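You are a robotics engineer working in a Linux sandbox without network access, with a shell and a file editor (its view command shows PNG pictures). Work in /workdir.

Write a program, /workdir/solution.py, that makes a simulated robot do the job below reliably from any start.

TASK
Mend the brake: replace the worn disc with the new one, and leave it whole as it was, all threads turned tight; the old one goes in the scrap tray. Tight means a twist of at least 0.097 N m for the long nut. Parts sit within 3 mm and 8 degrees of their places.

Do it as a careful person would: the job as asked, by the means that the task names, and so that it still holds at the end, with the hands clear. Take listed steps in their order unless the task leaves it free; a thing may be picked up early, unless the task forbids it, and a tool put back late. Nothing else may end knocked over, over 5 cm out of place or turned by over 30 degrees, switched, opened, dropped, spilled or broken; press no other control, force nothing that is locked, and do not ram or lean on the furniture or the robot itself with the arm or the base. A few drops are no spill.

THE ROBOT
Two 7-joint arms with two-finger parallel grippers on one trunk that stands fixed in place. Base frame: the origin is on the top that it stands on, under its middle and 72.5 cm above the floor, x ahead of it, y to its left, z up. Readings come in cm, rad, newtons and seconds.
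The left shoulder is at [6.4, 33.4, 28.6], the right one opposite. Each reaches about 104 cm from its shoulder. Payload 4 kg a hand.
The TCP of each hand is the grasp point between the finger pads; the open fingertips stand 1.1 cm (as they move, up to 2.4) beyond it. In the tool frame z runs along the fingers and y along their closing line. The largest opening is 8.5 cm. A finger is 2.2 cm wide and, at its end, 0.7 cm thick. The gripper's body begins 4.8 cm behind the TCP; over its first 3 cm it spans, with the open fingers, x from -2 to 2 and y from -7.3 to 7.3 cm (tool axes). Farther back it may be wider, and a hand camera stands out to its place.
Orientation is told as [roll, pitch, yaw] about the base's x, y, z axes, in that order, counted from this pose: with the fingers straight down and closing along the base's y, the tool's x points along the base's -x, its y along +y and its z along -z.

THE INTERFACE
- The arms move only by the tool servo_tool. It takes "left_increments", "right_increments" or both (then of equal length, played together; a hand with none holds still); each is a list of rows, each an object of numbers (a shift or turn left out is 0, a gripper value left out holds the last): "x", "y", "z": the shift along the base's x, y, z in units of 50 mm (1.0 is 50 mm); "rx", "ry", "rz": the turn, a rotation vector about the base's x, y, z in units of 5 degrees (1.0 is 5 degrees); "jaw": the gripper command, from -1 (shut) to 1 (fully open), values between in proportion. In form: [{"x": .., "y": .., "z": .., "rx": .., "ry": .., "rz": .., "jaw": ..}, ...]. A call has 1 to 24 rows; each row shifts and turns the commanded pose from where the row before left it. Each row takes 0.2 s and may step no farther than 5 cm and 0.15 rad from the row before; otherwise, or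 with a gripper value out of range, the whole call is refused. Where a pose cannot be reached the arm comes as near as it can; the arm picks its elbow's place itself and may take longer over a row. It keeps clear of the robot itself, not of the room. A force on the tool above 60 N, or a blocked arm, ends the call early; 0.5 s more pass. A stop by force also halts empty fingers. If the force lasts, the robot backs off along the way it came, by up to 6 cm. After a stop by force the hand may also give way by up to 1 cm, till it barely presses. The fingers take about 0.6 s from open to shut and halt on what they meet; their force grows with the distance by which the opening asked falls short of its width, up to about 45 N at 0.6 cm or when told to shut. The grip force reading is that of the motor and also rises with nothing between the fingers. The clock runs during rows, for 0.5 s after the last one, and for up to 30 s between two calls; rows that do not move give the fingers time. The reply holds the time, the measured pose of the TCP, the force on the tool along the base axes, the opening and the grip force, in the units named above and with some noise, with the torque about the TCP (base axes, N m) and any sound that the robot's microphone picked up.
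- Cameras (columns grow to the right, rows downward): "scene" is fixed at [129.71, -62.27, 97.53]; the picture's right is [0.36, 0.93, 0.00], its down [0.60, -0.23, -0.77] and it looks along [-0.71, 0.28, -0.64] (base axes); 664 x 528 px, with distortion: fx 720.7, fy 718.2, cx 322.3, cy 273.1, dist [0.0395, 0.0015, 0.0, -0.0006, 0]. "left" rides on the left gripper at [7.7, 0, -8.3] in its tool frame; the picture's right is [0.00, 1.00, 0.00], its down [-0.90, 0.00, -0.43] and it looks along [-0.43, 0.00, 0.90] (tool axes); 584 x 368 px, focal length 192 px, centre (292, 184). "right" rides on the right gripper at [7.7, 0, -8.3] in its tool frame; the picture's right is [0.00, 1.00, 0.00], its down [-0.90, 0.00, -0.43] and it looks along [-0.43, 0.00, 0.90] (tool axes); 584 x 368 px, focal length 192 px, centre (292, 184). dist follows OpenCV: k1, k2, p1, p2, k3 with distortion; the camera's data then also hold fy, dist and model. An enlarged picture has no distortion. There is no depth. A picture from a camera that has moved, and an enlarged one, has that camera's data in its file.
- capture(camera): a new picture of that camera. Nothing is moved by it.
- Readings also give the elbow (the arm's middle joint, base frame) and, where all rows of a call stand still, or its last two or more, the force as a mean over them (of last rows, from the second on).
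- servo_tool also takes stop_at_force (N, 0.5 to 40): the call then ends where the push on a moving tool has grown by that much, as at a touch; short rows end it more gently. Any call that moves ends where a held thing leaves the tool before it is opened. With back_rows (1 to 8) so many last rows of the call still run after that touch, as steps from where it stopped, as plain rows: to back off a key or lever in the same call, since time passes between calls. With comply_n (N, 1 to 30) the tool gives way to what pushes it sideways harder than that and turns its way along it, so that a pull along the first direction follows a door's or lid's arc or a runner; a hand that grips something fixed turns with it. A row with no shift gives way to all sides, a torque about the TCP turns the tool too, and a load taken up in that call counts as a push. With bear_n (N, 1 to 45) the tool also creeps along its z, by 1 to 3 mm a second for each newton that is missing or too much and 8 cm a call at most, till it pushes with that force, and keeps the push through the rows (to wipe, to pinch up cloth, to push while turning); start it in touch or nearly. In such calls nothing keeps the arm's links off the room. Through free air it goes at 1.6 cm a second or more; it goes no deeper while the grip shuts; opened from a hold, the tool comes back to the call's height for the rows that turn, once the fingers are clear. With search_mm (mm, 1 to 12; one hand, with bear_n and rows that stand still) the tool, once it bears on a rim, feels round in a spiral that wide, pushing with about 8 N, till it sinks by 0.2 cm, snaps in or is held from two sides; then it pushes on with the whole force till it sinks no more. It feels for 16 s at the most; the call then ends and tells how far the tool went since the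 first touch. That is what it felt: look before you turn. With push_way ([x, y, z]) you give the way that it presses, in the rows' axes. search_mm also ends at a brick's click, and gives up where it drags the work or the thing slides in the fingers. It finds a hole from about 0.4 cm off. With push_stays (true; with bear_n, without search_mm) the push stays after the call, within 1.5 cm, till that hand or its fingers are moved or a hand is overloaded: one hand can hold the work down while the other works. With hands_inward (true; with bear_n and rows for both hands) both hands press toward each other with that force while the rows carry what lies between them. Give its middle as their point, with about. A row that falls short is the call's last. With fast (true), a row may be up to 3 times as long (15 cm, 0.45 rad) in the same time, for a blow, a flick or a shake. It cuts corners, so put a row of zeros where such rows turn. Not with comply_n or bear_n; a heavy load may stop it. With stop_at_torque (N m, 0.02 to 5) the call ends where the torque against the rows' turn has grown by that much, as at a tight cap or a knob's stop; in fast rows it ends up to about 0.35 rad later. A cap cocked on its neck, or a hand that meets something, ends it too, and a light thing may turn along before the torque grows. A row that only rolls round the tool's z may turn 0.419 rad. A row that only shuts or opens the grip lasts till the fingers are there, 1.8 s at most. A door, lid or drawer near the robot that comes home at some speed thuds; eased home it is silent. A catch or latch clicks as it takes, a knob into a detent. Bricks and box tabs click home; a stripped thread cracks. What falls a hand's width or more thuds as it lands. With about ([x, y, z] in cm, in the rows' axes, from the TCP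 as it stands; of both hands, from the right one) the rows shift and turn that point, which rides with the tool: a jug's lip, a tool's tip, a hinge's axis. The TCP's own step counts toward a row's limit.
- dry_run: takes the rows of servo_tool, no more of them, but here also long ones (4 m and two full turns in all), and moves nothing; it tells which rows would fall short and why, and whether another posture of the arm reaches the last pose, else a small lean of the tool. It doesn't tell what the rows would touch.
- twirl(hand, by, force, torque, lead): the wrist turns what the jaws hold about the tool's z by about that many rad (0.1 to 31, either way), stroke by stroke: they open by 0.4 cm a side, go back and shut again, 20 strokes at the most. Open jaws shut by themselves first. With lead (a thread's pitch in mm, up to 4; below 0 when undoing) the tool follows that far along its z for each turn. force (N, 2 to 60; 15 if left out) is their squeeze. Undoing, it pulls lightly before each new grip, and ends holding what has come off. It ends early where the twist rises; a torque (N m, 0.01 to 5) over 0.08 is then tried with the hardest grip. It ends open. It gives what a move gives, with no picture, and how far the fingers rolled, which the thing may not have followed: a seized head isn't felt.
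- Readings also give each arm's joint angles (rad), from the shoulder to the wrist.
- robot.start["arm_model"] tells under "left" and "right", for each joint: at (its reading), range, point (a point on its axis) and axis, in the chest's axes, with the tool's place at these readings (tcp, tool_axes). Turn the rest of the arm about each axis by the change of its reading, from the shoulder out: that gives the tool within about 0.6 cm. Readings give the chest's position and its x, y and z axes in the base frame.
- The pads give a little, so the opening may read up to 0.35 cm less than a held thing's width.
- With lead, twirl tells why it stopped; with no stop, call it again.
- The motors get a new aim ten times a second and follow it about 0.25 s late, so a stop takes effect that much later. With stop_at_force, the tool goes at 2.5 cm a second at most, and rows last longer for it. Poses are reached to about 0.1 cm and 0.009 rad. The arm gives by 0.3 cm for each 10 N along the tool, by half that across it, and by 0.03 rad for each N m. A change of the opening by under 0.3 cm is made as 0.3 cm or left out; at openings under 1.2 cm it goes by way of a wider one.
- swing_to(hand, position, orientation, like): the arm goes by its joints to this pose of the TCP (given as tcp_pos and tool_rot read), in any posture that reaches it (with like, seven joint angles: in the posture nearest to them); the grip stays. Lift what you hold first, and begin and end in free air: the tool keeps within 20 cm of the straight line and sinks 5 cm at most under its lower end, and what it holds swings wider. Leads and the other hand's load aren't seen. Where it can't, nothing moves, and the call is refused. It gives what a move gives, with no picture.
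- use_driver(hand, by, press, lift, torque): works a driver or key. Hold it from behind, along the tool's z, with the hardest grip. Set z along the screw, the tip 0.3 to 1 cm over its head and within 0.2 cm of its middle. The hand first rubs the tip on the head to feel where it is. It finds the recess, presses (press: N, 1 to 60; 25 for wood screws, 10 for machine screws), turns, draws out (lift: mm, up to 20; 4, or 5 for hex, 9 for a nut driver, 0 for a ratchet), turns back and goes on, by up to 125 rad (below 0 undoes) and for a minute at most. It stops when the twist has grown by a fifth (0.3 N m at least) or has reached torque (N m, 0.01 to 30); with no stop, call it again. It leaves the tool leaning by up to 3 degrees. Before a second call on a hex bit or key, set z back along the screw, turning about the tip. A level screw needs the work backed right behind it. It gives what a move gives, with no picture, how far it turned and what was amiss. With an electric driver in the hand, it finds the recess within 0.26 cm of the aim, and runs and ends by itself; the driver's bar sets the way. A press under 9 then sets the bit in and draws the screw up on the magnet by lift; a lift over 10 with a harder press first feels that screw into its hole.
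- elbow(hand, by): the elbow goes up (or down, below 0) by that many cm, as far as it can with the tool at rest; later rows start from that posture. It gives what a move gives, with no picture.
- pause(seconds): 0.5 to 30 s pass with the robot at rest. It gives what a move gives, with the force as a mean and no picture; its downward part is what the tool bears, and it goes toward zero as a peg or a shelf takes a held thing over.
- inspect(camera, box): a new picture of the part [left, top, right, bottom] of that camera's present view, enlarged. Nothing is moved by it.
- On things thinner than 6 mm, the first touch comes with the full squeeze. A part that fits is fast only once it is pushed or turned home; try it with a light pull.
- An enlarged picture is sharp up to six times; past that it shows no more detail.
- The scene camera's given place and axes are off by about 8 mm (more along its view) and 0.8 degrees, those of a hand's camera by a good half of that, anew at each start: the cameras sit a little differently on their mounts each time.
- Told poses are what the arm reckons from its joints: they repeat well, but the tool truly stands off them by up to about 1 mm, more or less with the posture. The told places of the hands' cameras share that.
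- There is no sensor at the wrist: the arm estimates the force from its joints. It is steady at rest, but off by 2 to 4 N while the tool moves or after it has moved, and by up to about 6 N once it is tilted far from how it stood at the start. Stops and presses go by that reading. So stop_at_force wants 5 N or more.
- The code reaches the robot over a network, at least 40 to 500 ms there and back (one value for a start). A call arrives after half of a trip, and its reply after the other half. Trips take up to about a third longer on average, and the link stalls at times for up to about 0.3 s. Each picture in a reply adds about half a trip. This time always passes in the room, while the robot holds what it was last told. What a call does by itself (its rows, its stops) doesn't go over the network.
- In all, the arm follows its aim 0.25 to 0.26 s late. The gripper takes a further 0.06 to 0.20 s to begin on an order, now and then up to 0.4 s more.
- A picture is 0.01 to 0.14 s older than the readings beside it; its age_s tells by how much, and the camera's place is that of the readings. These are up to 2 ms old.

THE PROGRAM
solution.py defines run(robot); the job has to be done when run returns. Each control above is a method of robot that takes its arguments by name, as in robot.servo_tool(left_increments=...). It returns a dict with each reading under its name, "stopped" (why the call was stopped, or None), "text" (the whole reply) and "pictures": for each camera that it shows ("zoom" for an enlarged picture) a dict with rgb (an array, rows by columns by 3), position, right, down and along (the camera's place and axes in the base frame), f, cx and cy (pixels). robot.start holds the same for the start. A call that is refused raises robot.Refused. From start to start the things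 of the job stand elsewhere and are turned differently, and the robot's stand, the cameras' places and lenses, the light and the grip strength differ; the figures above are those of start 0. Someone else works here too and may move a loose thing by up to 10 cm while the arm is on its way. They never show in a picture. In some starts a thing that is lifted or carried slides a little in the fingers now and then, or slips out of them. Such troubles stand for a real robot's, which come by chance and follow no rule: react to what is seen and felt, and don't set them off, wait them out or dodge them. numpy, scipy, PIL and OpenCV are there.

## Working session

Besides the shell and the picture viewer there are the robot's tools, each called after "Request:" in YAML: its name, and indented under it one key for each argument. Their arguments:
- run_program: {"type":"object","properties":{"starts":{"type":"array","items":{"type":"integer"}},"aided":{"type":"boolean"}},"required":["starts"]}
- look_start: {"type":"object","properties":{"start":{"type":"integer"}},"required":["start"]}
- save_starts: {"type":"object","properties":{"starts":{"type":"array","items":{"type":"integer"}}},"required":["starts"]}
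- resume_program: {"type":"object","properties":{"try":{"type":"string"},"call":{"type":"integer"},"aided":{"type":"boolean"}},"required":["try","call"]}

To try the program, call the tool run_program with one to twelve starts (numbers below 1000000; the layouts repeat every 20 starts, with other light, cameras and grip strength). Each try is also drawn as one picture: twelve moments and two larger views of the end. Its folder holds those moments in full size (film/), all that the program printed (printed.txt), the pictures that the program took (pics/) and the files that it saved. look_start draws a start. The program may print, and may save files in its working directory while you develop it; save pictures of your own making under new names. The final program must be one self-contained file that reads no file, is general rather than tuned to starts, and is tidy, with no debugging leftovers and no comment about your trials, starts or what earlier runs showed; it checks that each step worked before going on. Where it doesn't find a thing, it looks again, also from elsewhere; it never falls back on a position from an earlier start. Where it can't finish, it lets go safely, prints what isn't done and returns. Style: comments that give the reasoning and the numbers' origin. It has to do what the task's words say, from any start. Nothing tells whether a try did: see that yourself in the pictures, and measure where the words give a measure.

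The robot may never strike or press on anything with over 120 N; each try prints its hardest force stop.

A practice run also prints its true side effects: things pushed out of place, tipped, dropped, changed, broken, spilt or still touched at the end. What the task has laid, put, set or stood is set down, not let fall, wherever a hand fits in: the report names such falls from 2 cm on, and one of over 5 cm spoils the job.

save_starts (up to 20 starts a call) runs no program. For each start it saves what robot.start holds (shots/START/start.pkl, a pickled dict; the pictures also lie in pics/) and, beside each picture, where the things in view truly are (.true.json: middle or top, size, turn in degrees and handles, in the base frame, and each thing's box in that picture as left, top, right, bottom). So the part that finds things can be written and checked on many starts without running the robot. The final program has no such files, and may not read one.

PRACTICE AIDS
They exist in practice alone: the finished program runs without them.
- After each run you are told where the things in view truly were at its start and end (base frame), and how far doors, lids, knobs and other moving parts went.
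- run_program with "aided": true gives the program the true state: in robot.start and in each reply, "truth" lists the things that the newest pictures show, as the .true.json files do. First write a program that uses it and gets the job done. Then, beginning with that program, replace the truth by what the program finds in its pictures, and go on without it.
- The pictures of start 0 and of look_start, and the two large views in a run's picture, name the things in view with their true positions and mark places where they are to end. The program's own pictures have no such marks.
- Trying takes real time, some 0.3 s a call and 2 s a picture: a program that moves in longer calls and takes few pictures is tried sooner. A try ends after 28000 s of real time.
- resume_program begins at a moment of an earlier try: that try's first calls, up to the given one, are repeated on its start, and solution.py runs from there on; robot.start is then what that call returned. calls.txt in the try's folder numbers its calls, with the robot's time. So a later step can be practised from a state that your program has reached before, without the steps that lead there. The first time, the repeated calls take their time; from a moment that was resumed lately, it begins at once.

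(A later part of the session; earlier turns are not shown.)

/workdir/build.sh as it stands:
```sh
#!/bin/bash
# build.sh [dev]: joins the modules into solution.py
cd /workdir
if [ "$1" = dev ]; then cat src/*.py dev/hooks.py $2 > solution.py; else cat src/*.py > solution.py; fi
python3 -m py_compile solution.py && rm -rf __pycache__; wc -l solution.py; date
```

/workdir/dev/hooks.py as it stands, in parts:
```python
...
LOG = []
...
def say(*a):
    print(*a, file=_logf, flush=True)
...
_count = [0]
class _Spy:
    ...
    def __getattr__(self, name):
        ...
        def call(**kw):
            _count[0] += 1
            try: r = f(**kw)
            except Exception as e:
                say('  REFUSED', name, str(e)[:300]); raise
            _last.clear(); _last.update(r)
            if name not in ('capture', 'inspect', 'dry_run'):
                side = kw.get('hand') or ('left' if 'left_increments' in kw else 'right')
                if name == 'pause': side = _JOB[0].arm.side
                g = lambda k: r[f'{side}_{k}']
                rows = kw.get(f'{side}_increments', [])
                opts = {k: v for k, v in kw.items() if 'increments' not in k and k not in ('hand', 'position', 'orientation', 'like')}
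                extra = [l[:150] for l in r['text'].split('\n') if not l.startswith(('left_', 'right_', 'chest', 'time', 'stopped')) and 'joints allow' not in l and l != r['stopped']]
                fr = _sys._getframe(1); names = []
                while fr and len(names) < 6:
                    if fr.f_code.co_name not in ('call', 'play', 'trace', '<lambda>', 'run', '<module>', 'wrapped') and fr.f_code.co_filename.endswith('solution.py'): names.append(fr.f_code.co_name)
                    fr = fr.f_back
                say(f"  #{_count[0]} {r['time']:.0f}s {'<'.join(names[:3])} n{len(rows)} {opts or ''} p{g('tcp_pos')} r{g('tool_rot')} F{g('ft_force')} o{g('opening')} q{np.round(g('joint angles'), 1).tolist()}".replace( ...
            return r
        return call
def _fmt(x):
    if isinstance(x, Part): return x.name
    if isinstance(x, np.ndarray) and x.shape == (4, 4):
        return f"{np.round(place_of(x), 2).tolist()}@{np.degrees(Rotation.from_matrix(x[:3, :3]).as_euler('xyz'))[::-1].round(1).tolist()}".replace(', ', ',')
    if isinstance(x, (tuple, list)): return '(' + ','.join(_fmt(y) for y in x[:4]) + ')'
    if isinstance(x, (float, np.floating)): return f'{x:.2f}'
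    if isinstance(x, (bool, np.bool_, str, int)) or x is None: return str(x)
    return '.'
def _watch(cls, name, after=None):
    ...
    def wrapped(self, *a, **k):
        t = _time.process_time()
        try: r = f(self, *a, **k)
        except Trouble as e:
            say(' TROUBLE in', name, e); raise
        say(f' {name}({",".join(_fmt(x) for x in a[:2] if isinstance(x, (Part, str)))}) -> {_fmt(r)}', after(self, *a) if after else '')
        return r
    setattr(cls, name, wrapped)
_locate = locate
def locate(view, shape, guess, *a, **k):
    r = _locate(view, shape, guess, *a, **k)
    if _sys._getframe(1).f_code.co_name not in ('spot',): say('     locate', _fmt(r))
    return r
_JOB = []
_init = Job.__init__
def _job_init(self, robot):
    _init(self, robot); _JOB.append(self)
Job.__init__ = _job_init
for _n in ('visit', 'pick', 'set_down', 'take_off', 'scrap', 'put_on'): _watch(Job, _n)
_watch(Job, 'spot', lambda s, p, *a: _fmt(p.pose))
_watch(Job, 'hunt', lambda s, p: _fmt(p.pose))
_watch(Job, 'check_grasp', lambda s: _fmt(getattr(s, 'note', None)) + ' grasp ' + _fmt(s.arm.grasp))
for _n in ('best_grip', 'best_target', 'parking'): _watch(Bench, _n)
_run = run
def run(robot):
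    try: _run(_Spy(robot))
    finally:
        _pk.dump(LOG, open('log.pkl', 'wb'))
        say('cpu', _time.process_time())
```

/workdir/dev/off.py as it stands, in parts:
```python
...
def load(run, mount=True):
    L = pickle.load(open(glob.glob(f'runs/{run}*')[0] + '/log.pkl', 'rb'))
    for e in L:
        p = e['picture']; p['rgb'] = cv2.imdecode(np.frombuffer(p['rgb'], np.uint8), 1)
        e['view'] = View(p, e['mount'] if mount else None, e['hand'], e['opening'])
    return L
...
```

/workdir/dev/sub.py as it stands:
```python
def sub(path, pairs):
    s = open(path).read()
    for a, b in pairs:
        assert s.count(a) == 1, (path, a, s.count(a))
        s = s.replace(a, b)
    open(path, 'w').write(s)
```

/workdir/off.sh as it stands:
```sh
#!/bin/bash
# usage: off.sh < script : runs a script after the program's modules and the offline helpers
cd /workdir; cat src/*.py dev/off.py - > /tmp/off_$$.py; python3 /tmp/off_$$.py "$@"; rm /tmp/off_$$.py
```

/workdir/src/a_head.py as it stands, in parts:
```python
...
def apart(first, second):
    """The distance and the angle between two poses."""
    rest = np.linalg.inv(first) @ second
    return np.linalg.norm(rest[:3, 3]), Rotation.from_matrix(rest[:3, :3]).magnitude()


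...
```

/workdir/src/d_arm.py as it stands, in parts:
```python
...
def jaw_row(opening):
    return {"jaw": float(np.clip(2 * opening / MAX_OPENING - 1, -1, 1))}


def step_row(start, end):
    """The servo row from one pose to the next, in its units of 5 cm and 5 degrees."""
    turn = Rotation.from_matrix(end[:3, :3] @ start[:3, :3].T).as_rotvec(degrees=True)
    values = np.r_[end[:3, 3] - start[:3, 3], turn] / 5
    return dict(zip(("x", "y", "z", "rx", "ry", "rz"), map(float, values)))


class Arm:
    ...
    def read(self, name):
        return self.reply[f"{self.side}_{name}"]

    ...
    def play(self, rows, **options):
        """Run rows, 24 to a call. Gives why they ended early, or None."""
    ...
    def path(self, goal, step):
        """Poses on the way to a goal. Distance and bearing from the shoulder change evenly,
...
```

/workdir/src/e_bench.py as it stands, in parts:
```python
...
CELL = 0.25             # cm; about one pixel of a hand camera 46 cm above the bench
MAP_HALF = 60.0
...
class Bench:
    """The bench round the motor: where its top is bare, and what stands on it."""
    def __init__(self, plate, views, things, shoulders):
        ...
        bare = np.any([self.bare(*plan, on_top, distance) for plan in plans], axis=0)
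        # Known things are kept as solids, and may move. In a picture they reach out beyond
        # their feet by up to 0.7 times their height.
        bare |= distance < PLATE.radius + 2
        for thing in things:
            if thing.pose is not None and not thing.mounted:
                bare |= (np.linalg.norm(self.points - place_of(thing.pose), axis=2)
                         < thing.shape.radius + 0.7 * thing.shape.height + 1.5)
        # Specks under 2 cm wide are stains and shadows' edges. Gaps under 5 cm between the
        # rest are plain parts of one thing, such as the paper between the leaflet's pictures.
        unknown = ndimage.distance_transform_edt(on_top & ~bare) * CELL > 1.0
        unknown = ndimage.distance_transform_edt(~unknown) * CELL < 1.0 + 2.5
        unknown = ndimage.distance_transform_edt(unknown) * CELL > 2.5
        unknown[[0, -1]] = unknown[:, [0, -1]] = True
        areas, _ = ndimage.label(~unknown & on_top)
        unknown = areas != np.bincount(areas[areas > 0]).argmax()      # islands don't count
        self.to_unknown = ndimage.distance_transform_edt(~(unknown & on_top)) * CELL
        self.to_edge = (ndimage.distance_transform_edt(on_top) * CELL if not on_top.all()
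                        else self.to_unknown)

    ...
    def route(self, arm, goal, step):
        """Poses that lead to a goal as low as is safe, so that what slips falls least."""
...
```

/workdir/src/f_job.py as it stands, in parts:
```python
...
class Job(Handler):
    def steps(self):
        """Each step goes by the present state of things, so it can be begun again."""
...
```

View /workdir/pics/a.png

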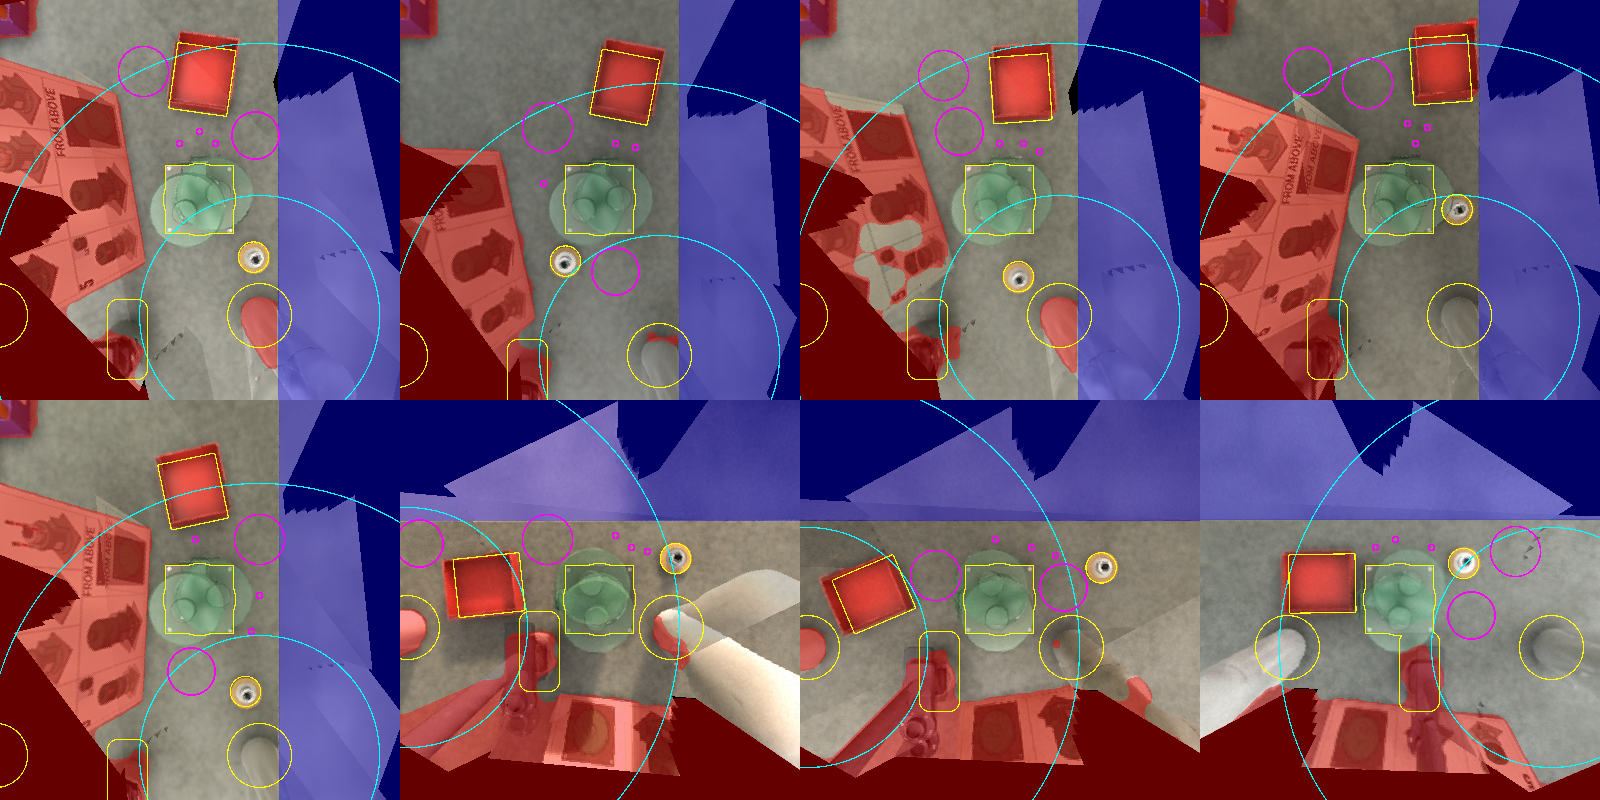

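```bash
cd /workdir && export PYTHONDONTWRITEBYTECODE=1 && python3 - <<'E'
import sys; sys.path.insert(0,'/workdir/dev')
from sub import sub
sub('/workdir/src/e_bench.py', [("Gaps under 5 cm between the","Gaps under 9 cm between the"),("< 1.0 + 2.5","< 1.0 + 4.5"),("(unknown) * CELL > 2.5","(unknown) * CELL > 4.5")])
s=open('dev/hooks.py').read()
s=s[:s.index("_locate = locate")]+'''_locate = locate
def locate(view, shape, guess, *a, **k):
    r = _locate(view, shape, guess, *a, **k)
    if _sys._getframe(1).f_code.co_name not in ('spot', 'attempt'): say('     locate', _fmt(r))
    return r
def _tell(name):
    f = globals()[name]
    def g(*a, **k):
        r = f(*a, **k); say('     ' + name, _fmt(r)); return r
    globals()[name] = g
for _n in ('locate_resting', 'locate_askew', 'spot'): _tell(_n)
_JOB = []
_init = Job.__init__
def _job_init(self, robot):
    _init(self, robot); _JOB.append(self)
Job.__init__ = _job_init
for _n in ('visit', 'pick', 'set_down', 'take_off', 'scrap', 'put_on', 'shift', 'recover', 'park', 'withdraw'): _watch(Job, _n)
_watch(Job, 'hunt', lambda s, p: _fmt(p.pose))
_watch(Job, 'identify', lambda s, p, pt: f'{pt.round(1)} {_fmt(p.pose)} mounted {getattr(p, "mounted", 0)}')
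_watch(Job, 'take_bearings', lambda s, p, v: _fmt(p.pose))
_cg = Job.check_grasp
def _check(self):
    before = self.arm.grasp.copy(); log = []
    global fit
    real = fit
    def spy(*a, **k):
        r = real(*a, **k); log.append(r); return r
    fit = spy
    try: _cg(self)
    finally: fit = real
    best = max(log[:-1] or log, key=lambda r: r[1])
    say(' check_grasp', self.arm.holding.name, f'{log[0][1]:.2f}/{best[1]:.2f}', 'fit', _fmt(np.linalg.inv(self.arm.pose) @ best[0]), 'was', _fmt(before),
        'CHANGED ' + _fmt(self.arm.grasp) if apart(before, self.arm.grasp)[0] > 1e-6 else '')
Job.check_grasp = _check
for _n in ('best_hold', 'best_goal'): _watch(Bench, _n)

# state dumps for resuming: plain data only
def _dump(job, tag):
    if job.bench is None: return
    arm, b = job.arm, job.bench
    state = dict(call=_count[0], side=arm.side, mount=arm.mount, grasp=arm.grasp, aim=arm.aim,
                 holding=arm.holding and arm.holding.name, step=_step[0],
                 lie=next(((p.name, p.lies.index(arm.lie)) for p in job.parts if arm.lie in p.lies), None),
                 things={t.name: {k: v for k, v in vars(t).items() if k in ('pose', 'seat', 'mounted', 'lost_at', 'handled')} for t in job.things},
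                 bench={k: (v.astype(np.float16) if k.startswith('to_') else v) for k, v in vars(b).items() if k not in ('things', 'points')},
                 start={k: v for k, v in job.robot.start.items() if k in ('arm_model', 'chest position')},
                 size=arm.picture_size, focal=arm.focal)
    _pk.dump(state, open(f'state_{_count[0]}.pkl', 'wb')); say('STATE', tag, _count[0])
_step = [0]
_rec = Job.recover
def _recover(self):
    _dump(self, 'recover'); return _rec(self)
Job.recover = _recover
_persist = Job.persist
def _logged_persist(self, step, **k):
    say('STEP', _step[0], self.steps()[_step[0]][0])
    if _step[0] in (6, 7, 9, 12): _dump(self, 'step')
    r = _persist(self, step, **k); _step[0] += 1; return r
Job.persist = _logged_persist
def _restore(robot, path):
    s = _pk.load(open(path, 'rb'))
    class R:
        def __getattr__(self, n): return getattr(robot, n)
    r = R(); r.start = dict(robot.pause(seconds=0.5)); _count[0] = s['call'] + 1
    r.start.update(s['start']); pic = dict(rgb=np.zeros(s['size'][::-1] + (3,), np.uint8), f=s['focal'])
    r.start['pictures'] = dict(left=pic, right=pic)
    job = Job(r); arm = job.arm = job.arms[s['side'] == 'right']
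    arm.mount, arm.grasp, arm.aim = s['mount'], s['grasp'], s['aim']
    named = {t.name: t for t in job.things}
    for n, v in s['things'].items(): vars(named[n]).update(v)
    arm.holding = named.get(s['holding']); arm.lie = s['lie'] and named[s['lie'][0]].lies[s['lie'][1]]
    b = job.bench = Bench.__new__(Bench); vars(b).update(s['bench']); b.things = job.things
    b.to_unknown, b.to_edge = b.to_unknown.astype(float), b.to_edge.astype(float)
    xs, ys = np.meshgrid(*[np.arange(-MAP_HALF, MAP_HALF, CELL)] * 2, indexing="ij")
    b.points = b.motor + np.dstack([xs, ys, 0 * xs]); _step[0] = s['step']
    return job

# practice only: let a carried part fall now and then
CHAOS = dict(p=0.0, most=0, only=None)
_rng = np.random.default_rng()
_travel = Job.travel
def _chaos_travel(self, goal, opening=None):
    arm = self.arm
    names = [f.function for f in __import__('inspect').stack()[:8]]
    if (arm.holding and CHAOS['most'] > 0 and 'bring' in names and _rng.random() < CHAOS['p']
            and (not CHAOS['only'] or any(w in arm.holding.name for w in CHAOS['only']))):
        poses = self.bench.route(arm, goal, 2.5)
        if len(poses) > 6:
            CHAOS['most'] -= 1
            poses = poses[:_rng.integers(2, len(poses)) + 1]
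            rows = [step_row(a, b) for a, b in zip([arm.aim] + poses, poses)]
            rows[-2].update(jaw_row(arm.lie.width + 1.2))
            say('CHAOS', arm.holding.name, _fmt(poses[-1] @ arm.grasp))
            arm.aim = poses[-1]; arm.play(rows + [jaw_row(0)] + [{}] * 4)
    return _travel(self, goal, opening)
Job.travel = _chaos_travel
_run = run
def _finally():
    _pk.dump(LOG, open('log.pkl', 'wb')); say('cpu', _time.process_time())
def run(robot):
    try: _run(_Spy(robot))
    finally: _finally()
'''
s=s.replace("def _fmt(x):\n    if isinstance(x, Part)","def _fmt(x):\n    if isinstance(x, Thing)").replace("isinstance(x, (Part, str))","isinstance(x, (Thing, str))")
s=s.replace("                if name == 'pause': side = _JOB[0].arm.side\n","                if name == 'pause': side = _JOB[0].arm.side if _JOB else 'right'\n")
open('dev/hooks.py','w').write(s)
E
./off.sh < dev/plan20.py | grep -c NO; ./build.sh dev
```

```text
0
1985 solution.py
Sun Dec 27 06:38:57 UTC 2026
```

Request:
run_program:
  starts: [20,22,26,27,28,29,31,35,37,38,39,33]
  aided: true

```text
start 20: the program ran to its end; ended at 1534 s after 249 calls; force stops 0; side effects: none; picture: runs/020_start20/film.png
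truly, at the start (base frame, cm): new disc middle [20.6, -31.5, 1.1], turned -94.0 degrees; brake hood middle [35.0, -18.0, 14.0], turned 0.0 degrees; scrap tray top [65.0, -18.7, 0.4], turned -8.0 degrees; leaflet middle [38.6, 8.5, 13.3], turned 10.0 degrees
truly, at the end (base frame, cm): new disc middle [35.0, -18.0, 11.6], turned -123.0 degrees; brake hood middle [35.0, -18.0, 14.0], turned -3.0 degrees; worn disc middle [64.9, -18.7, 1.5], turned -23.0 degrees; scrap tray top [65.0, -18.7, 0.4], turned -8.0 degrees; leaflet middle [38.6, 8.5, 13.3], turned 10.0 degrees
Trying again: the long nut 1 is not where it was.

start 22: the program ran to its end; ended at 1493 s after 235 calls; force stops 0; side effects: none; picture: runs/020_start22/film.png
truly, at the start (base frame, cm): new disc middle [29.6, -9.5, 1.1], turned 143.0 degrees; brake hood middle [45.0, -18.0, 14.0], turned 0.0 degrees; scrap tray top [73.1, -24.3, 0.4], turned -11.0 degrees; leaflet middle [34.3, 11.9, 13.3], turned 12.0 degrees
truly, at the end (base frame, cm): new disc middle [44.9, -18.0, 11.6], turned 179.0 degrees; brake hood middle [45.0, -18.0, 14.0], turned 0.0 degrees; worn disc middle [73.2, -24.2, 1.5], turned -26.0 degrees; scrap tray top [73.2, -24.3, 0.4], turned -11.0 degrees; leaflet middle [34.3, 11.9, 13.3], turned 12.0 degrees

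start 26: the program ran to its end; ended at 1478 s after 241 calls; force stops 0; side effects: none; picture: runs/020_start26/film.png
truly, at the start (base frame, cm): new disc middle [15.7, -22.7, 1.1], turned 153.0 degrees; brake hood middle [35.0, -18.0, 14.0], turned 0.0 degrees; scrap tray top [62.7, -23.3, 0.4], turned 4.0 degrees; leaflet middle [35.4, 8.7, 13.3], turned 18.0 degrees; scrap tray middle [62.7, -23.3, 1.8], turned 4.0 degrees
truly, at the end (base frame, cm): new disc middle [35.0, -18.0, 11.6], turned 63.0 degrees; brake hood middle [35.0, -18.0, 14.0], turned -1.0 degrees; worn disc middle [62.7, -23.3, 1.5], turned -11.0 degrees; scrap tray top [62.7, -23.3, 0.4], turned 4.0 degrees; leaflet middle [35.4, 8.7, 13.3], turned 18.0 degrees

start 27: the program ran to its end; ended at 147 s after 92 calls; force stops 0; side effects: none; picture: runs/020_start27/film.png
truly, at the start (base frame, cm): new disc middle [32.5, -32.4, 1.1], turned -42.0 degrees; brake hood middle [35.0, -18.0, 14.0], turned 0.0 degrees; scrap tray top [67.4, -28.3, 0.4], turned 4.0 degrees; leaflet middle [30.7, 5.5, 13.3], turned -11.0 degrees
truly, at the end (base frame, cm): new disc middle [32.5, -32.4, 1.1], turned -42.0 degrees; brake magnet middle [35.0, -17.0, 13.3], turned 0.0 degrees; long nut middle [35.0, -13.0, 14.4], turned 0.0 degrees; long nut middle [30.7, -20.5, 14.4], turned 0.0 degrees; long nut middle [39.3, -20.5, 14.4], turned 0.0 degrees; brake hood middle [65.5, -3.6, 4.3], turned -116.0 degrees; worn disc middle [35.0, -18.0, 11.6], turned 0.0 degrees; scrap tray top [67.4, -28.3, 0.4], turned 4.0 degrees; leaflet middle [30.7, 5.5, 13.3], turned -11.0 degrees
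Trying again: the right hand stopped 0.3 cm short: None.
Trying again: the right hand stopped 0.9 cm short: None.
Trying again: the right hand stopped 0.3 cm short: None.
Trying again: the right hand stopped 0.3 cm short: None.
Trying again: the right hand stopped 0.3 cm short: None.
Trying again: the hand can't get there: out of reach.
Trying again: the right hand stopped 0.4 cm short: out of reach.
Stopped: the right hand stopped 0.5 cm short: out of reach. Not done: take off the hood; take off the long nut 1; take off the long nut 2; take off the long nut 3; take off the magnet; put the worn disc in the scrap tray; fit the new disc; fit the magnet; fit the long nut 1; fit the long nut 2; fit the long nut 3; fit the hood

start 28: the program ran to its end; ended at 1526 s after 232 calls; force stops 0; side effects: none; picture: runs/020_start28/film.png
truly, at the start (base frame, cm): new disc middle [22.0, -29.5, 1.1], turned 73.0 degrees; brake hood middle [45.0, -18.0, 14.0], turned 0.0 degrees; scrap tray top [72.0, -16.4, 0.4], turned 12.0 degrees; leaflet middle [41.6, 4.8, 13.3], turned -3.0 degrees
truly, at the end (base frame, cm): new disc middle [45.0, -18.0, 11.6], turned 62.0 degrees; brake hood middle [45.0, -18.0, 14.0], turned 1.0 degrees; worn disc middle [72.0, -16.3, 1.5], turned -8.0 degrees; scrap tray top [72.0, -16.4, 0.4], turned 12.0 degrees; leaflet middle [41.6, 4.8, 13.3], turned -3.0 degrees
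Trying again: the long nut 2 slipped out of the fingers.

start 29: the program ran to its end; ended at 1562 s after 239 calls; force stops 0; side effects: none; picture: runs/020_start29/film.png
truly, at the start (base frame, cm): new disc middle [24.0, -14.0, 1.1], turned -177.0 degrees; brake hood middle [55.0, -18.0, 14.0], turned 0.0 degrees; scrap tray top [83.0, -20.4, 0.4], turned 38.0 degrees; leaflet middle [38.8, 16.0, 13.3], turned 11.0 degrees
truly, at the end (base frame, cm): new disc middle [55.0, -18.0, 11.6], turned 121.0 degrees; brake hood middle [55.0, -18.0, 14.0], turned 1.0 degrees; worn disc middle [83.0, -20.3, 1.5], turned -22.0 degrees; scrap tray top [83.0, -20.4, 0.4], turned 38.0 degrees; leaflet middle [38.8, 16.0, 13.3], turned 11.0 degrees

start 31: the program ran to its end; ended at 1525 s after 243 calls; force stops 0; side effects: none; picture: runs/020_start31/film.png
truly, at the start (base frame, cm): new disc middle [23.2, -34.0, 1.1], turned -131.0 degrees; brake hood middle [13.0, -15.0, 14.0], turned 90.0 degrees; scrap tray top [16.6, 12.6, 0.4], turned 96.0 degrees
truly, at the end (base frame, cm): new disc middle [13.0, -15.0, 11.6], turned -150.0 degrees; brake hood middle [13.0, -15.0, 14.0], turned 89.0 degrees; worn disc middle [16.7, 10.4, 1.5], turned 66.0 degrees; scrap tray top [16.6, 12.6, 0.4], turned 96.0 degrees
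Trying again: the hand can't get there: out of reach.

start 35: the program ran to its end; ended at 1547 s after 234 calls; force stops 0; side effects: none; picture: runs/020_start35/film.png
truly, at the start (base frame, cm): new disc middle [25.9, -40.4, 1.1], turned -98.0 degrees; brake hood middle [18.0, -15.0, 14.0], turned 90.0 degrees; scrap tray top [19.3, 16.4, 0.4], turned 113.0 degrees
truly, at the end (base frame, cm): new disc middle [18.0, -15.0, 11.6], turned -150.0 degrees; brake hood middle [18.0, -15.0, 14.0], turned 90.0 degrees; worn disc middle [19.2, 16.3, 1.5], turned 128.0 degrees; scrap tray top [19.3, 16.4, 0.4], turned 113.0 degrees; leaflet middle [-14.0, -27.9, 13.3], turned 99.0 degrees

start 37: the program ran to its end; ended at 1524 s after 243 calls; force stops 0; side effects: none; picture: runs/020_start37/film.png
truly, at the start (base frame, cm): new disc middle [27.0, -11.0, 1.1], turned 166.0 degrees; brake hood middle [18.0, 5.0, 14.0], turned 90.0 degrees; scrap tray top [22.0, 24.3, 0.4], turned 91.0 degrees; scrap tray middle [22.0, 24.3, 1.8], turned 91.0 degrees
truly, at the end (base frame, cm): new disc middle [18.0, 5.0, 11.6], turned 149.0 degrees; brake hood middle [18.0, 5.0, 14.0], turned 86.0 degrees; worn disc middle [22.0, 24.3, 1.5], turned 107.0 degrees; scrap tray top [22.0, 24.3, 0.4], turned 91.0 degrees; scrap tray middle [22.0, 24.3, 1.8], turned 91.0 degrees
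Trying again: the magnet is not where it was.

start 38: the program ran to its end; ended at 1518 s after 240 calls; force stops 0; side effects: none; picture: runs/020_start38/film.png
truly, at the start (base frame, cm): new disc middle [34.7, -20.5, 1.1], turned 36.0 degrees; brake hood middle [55.0, -18.0, 14.0], turned 0.0 degrees; scrap tray top [84.7, -15.7, 0.4], turned 36.0 degrees; leaflet middle [48.2, 7.2, 13.3], turned 8.0 degrees
truly, at the end (base frame, cm): new disc middle [55.0, -18.0, 11.6], turned 1.0 degrees; brake hood middle [55.0, -18.0, 14.0], turned 1.0 degrees; worn disc middle [82.9, -16.9, 1.5], turned -25.0 degrees; scrap tray top [84.7, -15.7, 0.4], turned 36.0 degrees; leaflet middle [48.2, 7.2, 13.3], turned 8.0 degrees

start 39: the program ran to its end; ended at 1472 s after 231 calls; force stops 0; side effects: none; picture: runs/020_start39/film.png
truly, at the start (base frame, cm): new disc middle [22.9, -21.8, 1.1], turned 56.0 degrees; brake hood middle [45.0, -18.0, 14.0], turned 0.0 degrees; scrap tray top [77.0, -11.6, 0.4], turned -6.0 degrees; leaflet middle [35.3, 7.6, 13.3], turned 19.0 degrees
truly, at the end (base frame, cm): new disc middle [45.0, -18.0, 11.6], turned 3.0 degrees; brake hood middle [45.0, -18.0, 14.0], turned 2.0 degrees; worn disc middle [77.0, -11.6, 1.5], turned -20.0 degrees; scrap tray top [77.0, -11.6, 0.4], turned -6.0 degrees; leaflet middle [35.3, 7.6, 13.3], turned 19.0 degrees

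start 33: the program ran to its end; ended at 1470 s after 237 calls; force stops 0; side effects: none; picture: runs/020_start33/film.png
truly, at the start (base frame, cm): new disc middle [30.6, -28.1, 1.1], turned -124.0 degrees; brake hood middle [55.0, -18.0, 14.0], turned 0.0 degrees; scrap tray top [79.1, -23.8, 0.4], turned 7.0 degrees; leaflet middle [47.9, 15.7, 13.3], turned -16.0 degrees
truly, at the end (base frame, cm): new disc middle [55.0, -18.0, 11.6], turned 180.0 degrees; brake hood middle [55.0, -18.0, 14.0], turned 0.0 degrees; worn disc middle [77.0, -24.1, 1.5], turned -22.0 degrees; scrap tray top [79.1, -23.8, 0.4], turned 7.0 degrees; leaflet middle [47.9, 15.7, 13.3], turned -16.0 degrees; scrap tray middle [79.1, -23.8, 1.8], turned 7.0 degrees
```

```bash
cd /workdir; wc -l src/*; sed -n '/STEP 1/,$p' runs/020_start27/log.txt | cut -c1-260 | head -70
```

```text
  101 src/a_head.py
  212 src/b_parts.py
  359 src/c_vision.py
  216 src/d_arm.py
  313 src/e_bench.py
  608 src/f_job.py
 1809 total
STEP 1 take off the hood
 best_hold(hood) -> [0.0,0.0,9.4]@[-150.0,0.0,0.0] 
  #14 39s travel<_chaos_travel<pick n13  p[35.08,-17.88,24.08] r[0.004,0.0,-2.613] F[0.2,-1.4,1.5] o5.39 q[0.7,0.1,0.3,2.0,-0.0,1.1,0.1]  
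   look 6 look 
     locate ([35.05,-18.01,9.7]@[0.0,0.0,0.0],0.93)
  #16 40s go<pick<take_off n1  p[35.08,-17.9,22.1] r[0.004,0.0,-2.613] F[0.3,-1.3,0.2] o5.39 q[0.7,0.1,0.2,2.0,-0.0,1.0,0.1]  
  #17 41s go<pick<take_off n1  p[35.0,-17.99,22.03] r[-0.005,-0.002,-2.621] F[0.7,-1.2,-0.5] o5.42 q[0.7,0.1,0.3,2.0,-0.0,1.0,0.1]  
  #18 43s lower<pick<take_off n8 {'stop_at_force': 6.0} p[35.03,-17.96,19.08] r[-0.005,-0.002,-2.621] F[1.0,-1.0,0.6] o5.39 q[0.7,0.2,0.2,2.1,-0.1,0.9,0.1]  
  #19 45s jaw<pick<take_off n1  p[35.05,-17.99,19.09] r[-0.004,-0.002,-2.621] F[0.8,-1.0,0.2] o3.75 q[0.7,0.2,0.2,2.1,-0.1,0.9,0.1]  
 pick(hood) -> True 
  #20 48s go<lift<take_off n13  p[35.02,-17.99,25.38] r[-0.004,-0.002,-2.621] F[0.1,-1.4,-2.5] o3.75 q[0.7,0.1,0.2,1.9,-0.0,1.1,0.1]  ['heard: pop']
   look 7 check_grasp [('hood', (35.0, -18.0, 20.3), 0.0, 0)]
 check_grasp hood 0.92/0.92 fit [-0.07,0.11,-9.4]@[150.2,-0.4,-0.2] was [-0.01,-0.0,-9.39]@[150.2,-0.2,-0.1] 
 best_goal() -> [51.16,-22.15,0.0]@[-29.8,0.0,0.0] 
  #22 52s travel<_chaos_travel<bring n15  p[51.81,-22.28,14.1] r[-0.019,0.01,3.13] F[10.3,-1.6,8.2] o3.72 q[0.5,0.6,0.4,1.7,-0.3,0.9,0.0]  
  #23 53s go<travel<_chaos_travel n1  p[51.81,-22.28,14.07] r[-0.017,0.012,3.129] F[9.9,-1.5,7.7] o3.72 q[0.5,0.6,0.4,1.7,-0.3,0.9,0.0]  
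  #24 54s go<travel<_chaos_travel n1  p[51.81,-22.23,14.06] r[-0.012,0.016,3.133] F[18.5,-3.8,12.3] o3.72 q[0.5,0.6,0.4,1.7,-0.3,0.9,0.0]  
  #25 54s go<travel<_chaos_travel n1  p[51.3,-22.25,13.59] r[-0.016,0.001,3.124] F[20.7,-1.7,11.2] o3.75 q[0.5,0.6,0.4,1.7,-0.3,0.9,0.0]  
   look 8 check_grasp [('hood', (48.8, -22.1, 9.2), -48.0, 47)]
 check_grasp hood 0.08/0.52 fit [5.18,-0.08,-7.6]@[144.4,34.6,-20.7] was [-0.01,-0.0,-9.39]@[150.2,-0.2,-0.1] 
  #27 56s go<set_down<park n1  p[51.46,-22.18,13.24] r[-0.002,0.005,3.133] F[23.3,-3.9,11.4] o3.75 q[0.5,0.6,0.4,1.7,-0.3,0.9,0.0]  
  #28 57s go<set_down<park n1  p[51.44,-22.25,13.17] r[-0.003,0.012,3.129] F[27.7,-2.4,10.6] o3.75 q[0.5,0.6,0.4,1.7,-0.3,0.9,0.0]  
  #29 58s go<set_down<park n1  p[51.52,-22.19,13.1] r[-0.009,0.01,-3.14] F[30.0,-3.1,12.3] o3.75 q[0.5,0.6,0.4,1.7,-0.3,0.9,0.0]  
 TROUBLE in set_down the right hand stopped 0.3 cm short: None
 TROUBLE in park the right hand stopped 0.3 cm short: None
 TROUBLE in take_off the right hand stopped 0.3 cm short: None
STATE recover 29
  #30 59s go<lift<free_hand n5  p[50.75,-22.38,14.42] r[0.003,-0.005,-3.122] F[21.4,-5.5,11.8] o3.81 q[0.5,0.6,0.4,1.7,-0.3,0.9,0.0]  
  #31 60s go<lift<free_hand n2  p[50.89,-22.28,14.34] r[0.0,-0.021,-3.11] F[12.7,-9.8,10.8] o3.81 q[0.5,0.6,0.4,1.7,-0.3,1.0,0.0]  
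  #32 61s go<lift<free_hand n2  p[50.91,-21.72,14.11] r[-0.008,-0.005,-3.134] F[4.9,-2.2,3.7] o3.81 q[0.5,0.6,0.4,1.7,-0.3,0.9,0.0]  
 TROUBLE in recover the right hand stopped 0.9 cm short: None
STATE recover 32
  #33 63s go<lift<free_hand n5  p[50.59,-21.61,15.3] r[0.002,-0.007,-3.133] F[-0.2,-1.5,-2.6] o3.81 q[0.5,0.5,0.4,1.7,-0.3,1.0,-0.0]  
  #34 64s go<lift<free_hand n1  p[50.89,-21.82,15.55] r[-0.011,-0.005,-3.133] F[1.2,-1.5,-1.9] o3.81 q[0.5,0.5,0.4,1.7,-0.3,1.0,0.0]  
   look 9 check_grasp [('magnet', (35.0, -17.0, 13.3), 0.0, 0), ('hood', (48.6, -21.5, 10.9), -44.0, 42)]
 check_grasp hood 0.13/0.33 fit [4.6,-0.29,-8.85]@[146.3,31.5,-16.5] was [-0.01,-0.0,-9.39]@[150.2,-0.2,-0.1] 
 best_goal() -> [51.16,-22.15,0.0]@[-29.8,0.0,0.0] 
  #36 66s travel<_chaos_travel<bring n6  p[51.32,-22.24,13.66] r[-0.012,-0.005,3.138] F[3.5,-1.1,1.1] o3.81 q[0.5,0.6,0.4,1.7,-0.3,0.9,0.0]  
   look 10 check_grasp [('hood', (48.9, -21.9, 9.1), -45.0, 44)]
 check_grasp hood 0.12/0.39 fit [4.75,-0.23,-8.66]@[148.1,27.9,-13.2] was [-0.01,-0.0,-9.39]@[150.2,-0.2,-0.1] 
  #38 68s go<set_down<park n1  p[51.46,-22.24,13.33] r[-0.016,-0.004,3.135] F[4.9,-1.3,3.5] o3.81 q[0.5,0.6,0.4,1.7,-0.3,0.9,0.0]  
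  #39 68s go<set_down<park n1  p[51.47,-22.19,13.31] r[-0.005,0.008,3.131] F[10.1,-1.9,4.9] o3.81 q[0.5,0.6,0.4,1.7,-0.3,0.9,0.0]  
  #40 69s go<set_down<park n1  p[51.49,-22.18,13.21] r[-0.012,0.007,3.136] F[13.7,-2.2,6.0] o3.81 q[0.5,0.6,0.4,1.7,-0.3,0.9,0.0]  
 TROUBLE in set_down the right hand stopped 0.3 cm short: None
 TROUBLE in park the right hand stopped 0.3 cm short: None
 TROUBLE in recover the right hand stopped 0.3 cm short: None
STATE recover 40
  #41 71s go<lift<free_hand n5  p[50.95,-22.25,14.23] r[0.002,0.0,-3.131] F[7.2,-2.2,-1.4] o3.81 q[0.5,0.6,0.4,1.7,-0.3,0.9,0.0]  
  #42 72s go<lift<free_hand n2  p[51.12,-22.12,14.55] r[-0.005,-0.004,-3.14] F[1.2,-1.4,-2.9] o3.81 q[0.5,0.6,0.4,1.7,-0.3,0.9,0.0]  
  #43 73s go<lift<free_hand n1  p[51.5,-22.1,14.73] r[-0.01,0.003,-3.14] F[-0.7,-1.8,-1.9] o3.81 q[0.5,0.6,0.4,1.7,-0.3,0.9,0.0]  
   look 11 check_grasp [('hood', (49.2, -21.8, 10.0), -43.0, 42), ('disc', (35.0, -18.0, 11.6), 0.0, 0)]
 check_grasp hood 0.11/0.43 fit [4.78,-0.13,-7.65]@[144.1,32.8,-20.9] was [-0.01,-0.0,-9.39]@[150.2,-0.2,-0.1] 
 best_goal() -> [51.16,-22.15,0.0]@[-29.8,0.0,0.0] 
  #45 75s travel<_chaos_travel<bring n6  p[51.28,-22.24,13.69] r[-0.01,0.0,3.138] F[3.7,-1.2,0.8] o3.81 q[0.5,0.6,0.4,1.7,-0.3,0.9,0.0]  
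   look 12 check_grasp 
 check_grasp hood 0.14/0.40 fit [4.07,0.11,-8.12]@[146.7,22.8,-16.0] was [-0.01,-0.0,-9.39]@[150.2,-0.2,-0.1] 
  #47 77s go<set_down<park n1  p[51.45,-22.21,13.36] r[-0.014,-0.002,3.138] F[3.5,-2.7,3.5] o3.81 q[0.5,0.6,0.4,1.7,-0.3,0.9,0.0]  
  #48 78s go<set_down<park n1  p[51.44,-22.21,13.29] r[-0.007,0.007,3.129] F[9.0,-2.1,6.1] o3.75 q[0.5,0.6,0.4,1.7,-0.3,0.9,0.0]  
  #49 78s go<set_down<park n1  p[51.48,-22.18,13.24] r[-0.009,0.005,3.133] F[11.0,-0.4,6.4] o3.81 q[0.5,0.6,0.4,1.7,-0.3,0.9,0.0]  
 TROUBLE in set_down the right hand stopped 0.3 cm short: None
 TROUBLE in park the right hand stopped 0.3 cm short: None
 TROUBLE in recover the right hand stopped 0.3 cm short: None
STATE recover 49
  #50 80s go<lift<free_hand n5  p[50.87,-22.14,14.22] r[0.005,-0.003,-3.129] F[4.6,-0.9,-1.2] o3.81 q[0.5,0.6,0.4,1.7,-0.3,0.9,0.0]  
  #51 81s go<lift<free_hand n2  p[51.17,-22.19,14.64] r[-0.007,-0.007,3.14] F[-0.2,0.3,-2.7] o3.81 q[0.5,0.6,0.4,1.7,-0.3,0.9,0.0]  
  #52 82s go<lift<free_hand n1  p[51.59,-22.17,14.76] r[-0.005,0.009,3.131] F[-0.7,-0.8,-2.0] o3.81 q[0.5,0.6,0.4,1.7,-0.3,0.9,0.0]  
   look 13 check_grasp [('hood', (49.2, -21.9, 10.1), -45.0, 44)]
 check_grasp hood 0.10/0.40 fit [3.67,-0.12,-8.53]@[148.5,19.9,-10.5] was [-0.01,-0.0,-9.39]@[150.2,-0.2,-0.1] 
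 best_goal() -> [51.16,-22.15,0.0]@[-29.8,0.0,0.0] 
  #54 84s travel<_chaos_travel<bring n6  p[51.29,-22.19,13.66] r[-0.009,-0.002,3.14] F[1.3,-0.3,0.0] o3.75 q[0.5,0.6,0.4,1.7,-0.3,0.9,0.0]  
```

```bash
cd /workdir && grep -n -B8 -A22 -m1 "TROUBLE" runs/020_start31/log.txt | cut -c1-330; echo ------; grep -n -B6 -A32 -m1 "TROUBLE" runs/020_start28/log.txt | cut -c1-260
```

```text
329-   look 49 look [('nut', (8.0, -15.0, 14.3), 67.0, 0)]
330-     locate ([7.94,-15.05,13.35]@[-52.3,0.0,0.0],0.88)
331- put_on(long nut 2) -> None 
332-STEP 11 fit the long nut 3
333- take_off(long nut 3) -> None 
334- best_hold(long nut 3) -> [0.0,0.0,3.25]@[-120.0,0.0,0.0] 
335-  #204 1291s travel<_chaos_travel<pick n18  p[12.04,-19.08,20.38] r[0.003,0.0,0.728] F[-1.1,-0.8,1.5] o2.4 q[1.1,0.7,-0.6,1.4,0.4,1.2,0.7]  ['left hand out of reach, approached as far as the arm can: row 6 (row 6: the arm would meet the other arm; short by 0.8 cm and 0.07 rad)']
336-  #205 1292s travel<_chaos_travel<pick n14  p[12.12,-19.13,20.4] r[0.002,0.0,0.735] F[-0.6,-0.7,1.3] o2.4 q[1.1,0.7,-0.6,1.4,0.4,1.2,0.7]  ['left hand out of reach, approached as far as the arm can: row 1 (row 1: the arm would meet the other arm; short by 0.4 cm and 0.035 rad)']
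337: TROUBLE in pick the hand can't get there: out of reach
338- TROUBLE in put_on the hand can't get there: out of reach
339-STATE recover 205
340-  #206 1295s travel<_chaos_travel<withdraw n11  p[12.79,-14.98,38.02] r[0.002,0.005,1.711] F[-2.3,-0.9,0.5] o2.4 q[1.2,0.4,-0.4,1.1,0.2,1.6,-0.1]  
341- withdraw() -> None 
342- recover() -> None 
343- take_off(long nut 3) -> None 
344- best_hold(long nut 3) -> [0.0,0.0,3.25]@[-60.0,0.0,0.0] 
345-  #207 1299s travel<_chaos_travel<pick n17  p[23.78,-27.06,8.24] r[-0.004,-0.004,-3.133] F[-1.5,-1.3,2.2] o2.4 q[1.3,1.0,-0.0,1.1,0.0,1.1,-1.3]  
346-   look 50 look 
347-     locate ([23.73,-27.05,0.0]@[-119.2,0.0,0.0],0.95)
348-  #209 1302s go<pick<take n1  p[23.71,-27.13,6.36] r[-0.002,-0.002,-3.135] F[-1.4,-1.2,2.2] o2.4 q[1.3,1.0,-0.0,1.1,0.0,1.1,-1.3]  
349-  #210 1302s go<pick<take n1  p[23.76,-27.0,6.17] r[0.003,0.003,-3.126] F[-1.5,-0.5,0.5] o2.4 q[1.3,1.0,0.0,1.1,0.0,1.1,-1.3]  
350-  #211 1305s lower<pick<take n8 {'stop_at_force': 6.0} p[23.73,-26.99,3.19] r[0.003,0.003,-3.126] F[-1.9,-0.3,1.3] o2.4 q[1.3,1.0,0.0,1.1,0.0,1.0,-1.3]  
351-  #212 1306s jaw<pick<take n1  p[23.73,-26.99,3.17] r[0.003,0.003,-3.126] F[-1.8,-0.5,1.2] o1.28 q[1.3,1.0,0.0,1.1,0.0,1.0,-1.3]  
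352- pick(long nut 3) -> True 
353-  #213 1308s go<lift<take n5  p[23.73,-26.98,4.69] r[0.003,0.003,-3.126] F[-2.5,-1.1,0.8] o1.28 q[1.3,1.0,0.0,1.1,0.0,1.0,-1.3]  
354-   look 51 check_grasp [('nut', (23.8, -27.0, 2.5), 1.0, 0)]
355- check_grasp long nut 3 0.99/0.99 fit [-0.07,0.04,-2.99]@[59.6,-0.8,-2.4] was [0.01,0.0,-3.17]@[59.9,0.1,-0.2] 
356- best_goal() -> [15.43,-19.36,13.35]@[-89.1,0.0,0.0] 
357-  #215 1312s travel<_chaos_travel<bring n13  p[15.42,-19.32,20.48] r[0.003,0.012,-2.602] F[-0.6,-1.1,1.0] o1.28 q[1.5,0.6,0.1,1.3,-0.1,1.2,-1.9]  
358-   look 52 check_grasp [('nut', (15.5, -19.3, 18.3), 31.0, 0)]
359- check_grasp long nut 3 0.89/0.89 fit [0.07,-0.02,-3.22]@[60.1,0.2,0.2] was [0.01,0.0,-3.17]@[59.9,0.1,-0.2] 
------
102-  #61 497s travel<_chaos_travel<bring n24  p[53.4,-18.03,19.65] r[0.0,-0.005,-1.665] F[0.4,0.2,-0.8] o1.33 q[-0.2,0.7,-0.9,1.5,0.6,1.2,0.7]  
103-  #62 501s travel<_chaos_travel<bring n13  p[59.96,-17.04,7.36] r[0.002,0.005,-3.136] F[0.5,-0.2,-0.8] o1.33 q[0.0,0.9,-0.5,1.4,0.4,1.0,-0.6]  
104-   look 17 check_grasp [('nut', (59.9, -17.0, 5.1), -179.0, 1)]
105- check_grasp long nut 2 0.89/0.89 fit [0.02,-0.01,-3.29]@[-179.5,-0.6,-0.3] was [0.02,0.0,-3.13]@[-179.9,0.2,-0.1] 
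106-  #64 502s go<set_down<park n1  p[59.96,-17.03,6.86] r[0.002,0.005,-3.136] F[-0.4,-0.3,-1.0] o1.33 q[0.0,0.9,-0.4,1.4,0.4,1.0,-0.6]  
107-  #65 505s lower<set_down<park n18 {'stop_at_force': 6.0} p[59.98,-17.05,4.41] r[0.002,0.005,-3.136] F[0.4,-2.4,2.6] o0.0 q[0.1,0.9,-0.4,1.4,0.4,0.9,-0.6] stopped in row 11 (right hand): the held thing left the tool; the commanded pose is now the measured 
108: TROUBLE in set_down the long nut 2 slipped out of the fingers
109- TROUBLE in park the long nut 2 slipped out of the fingers
110- TROUBLE in take_off the long nut 2 slipped out of the fingers
111-STATE recover 65
112-  #66 509s travel<_chaos_travel<withdraw n18  p[44.95,-18.1,38.11] r[0.001,0.002,-2.773] F[0.0,-0.6,-0.3] o0.0 q[-0.1,0.3,-0.7,1.3,0.2,1.6,-0.2]  
113- withdraw() -> None 
114-  #67 512s travel<_chaos_travel<hunt n11  p[60.0,-17.06,28.03] r[0.003,0.0,-2.854] F[0.8,-1.0,-0.2] o8.53 q[0.0,0.7,-0.6,1.0,0.4,1.5,-0.2]  
115-   look 18 look [('nut', (60.1, -17.1, 1.0), -180.0, 0)]
116-   look 19 look 
117-     locate_resting ([60.17,-17.02,0.0]@[1.4,0.0,0.0],0.90)
118- identify(long nut 2) -> True [ 60.1 -17.    1. ] [60.17,-17.02,0.0]@[1.4,0.0,0.0] mounted False
119- hunt(long nut 2) -> None [60.17,-17.02,0.0]@[1.4,0.0,0.0]
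120- recover() -> None 
121- take_off(long nut 2) -> None 
122-STEP 4 take off the long nut 3
123- best_hold(long nut 3) -> [0.0,0.0,3.25]@[180.0,0.0,0.0] 
124-  #70 519s travel<_chaos_travel<pick n9  p[49.42,-20.46,21.61] r[0.0,0.0,-3.126] F[-0.6,-1.0,-0.9] o2.45 q[-0.1,0.5,-0.6,1.6,0.3,1.1,-0.5]  
125-   look 20 look 
126-     locate ([49.45,-20.46,13.35]@[-2.4,0.0,0.0],0.88)
127-  #72 520s go<pick<take_off n1  p[49.42,-20.45,19.62] r[0.002,-0.002,3.105] F[0.5,-0.4,-1.3] o2.45 q[-0.1,0.5,-0.5,1.6,0.3,1.1,-0.6]  
128-  #73 523s lower<pick<take_off n8 {'stop_at_force': 6.0} p[49.45,-20.46,16.66] r[0.0,0.0,3.105] F[0.8,-0.6,0.1] o2.45 q[-0.1,0.5,-0.5,1.7,0.3,1.0,-0.6]  
129-  #74 524s jaw<pick<take_off n1  p[49.43,-20.51,16.64] r[0.002,0.0,3.096] F[0.8,-2.4,-0.1] o1.33 q[-0.1,0.5,-0.5,1.7,0.3,1.0,-0.6]  
130- pick(long nut 3) -> True 
131-  #75 598s twirl<unscrew<take_off n0 {'by': -31,'lead': -1.25} p[49.33,-20.54,16.95] r[-0.002,-0.009,0.819] F[0.3,-0.4,-0.3] o2.11 q[-0.4,0.8,-1.2,1.7,0.8,1.2,3.0]  ['fingers rolled: -16.581', 'strokes: 6']
132-  #76 665s twirl<unscrew<take_off n0 {'by': -31,'lead': -1.25} p[49.33,-20.53,17.16] r[0.003,-0.01,0.817] F[0.6,-0.7,-0.9] o2.11 q[-0.4,0.8,-1.2,1.7,0.8,1.2,3.0]  ['fingers rolled: -12.566', 'strokes: 5']
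133-  #77 715s twirl<unscrew<take_off n0 {'by': -31,'lead': -1.25} p[49.39,-20.57,17.82] r[0.009,-0.005,0.813] F[0.7,-1.2,-0.9] o1.33 q[-0.4,0.8,-1.2,1.7,0.8,1.3,3.0] it has come off its thread and is still held ['fingers rolled: -9.425', 'strokes: 4']
134-  #78 716s go<lift<take_off n5  p[49.39,-20.61,19.29] r[0.011,-0.005,0.811] F[0.4,-0.1,-1.1] o1.33 q[-0.4,0.8,-1.3,1.6,0.8,1.3,2.9]  
135-   look 21 check_grasp [('nut', (49.4, -20.5, 17.1), 47.0, 0)]
136- check_grasp long nut 3 0.54/0.96 fit [0.14,0.02,-3.25]@[-179.6,-0.4,0.9] was [-0.02,-0.0,-3.29]@[-179.8,-0.0,0.1] CHANGED [-0.02,0.0,-3.04]@[-179.8,-0.0,0.1]
137- best_goal() -> [57.95,-27.07,0.0]@[-29.8,0.0,0.0] 
138-  #80 723s travel<_chaos_travel<bring n24  p[54.97,-24.43,13.35] r[0.007,0.0,-2.068] F[0.2,0.1,-0.1] o1.33 q[-0.1,0.7,-0.5,1.6,0.4,1.0,0.6]  
139-  #81 727s travel<_chaos_travel<bring n14  p[57.91,-27.03,7.2] r[0.004,0.002,2.625] F[-0.1,0.1,-1.0] o1.33 q[0.1,0.8,-0.1,1.5,0.1,0.8,-0.7]  
140-   look 22 check_grasp [('nut', (57.9, -27.0, 5.0), 151.0, 0)]
```

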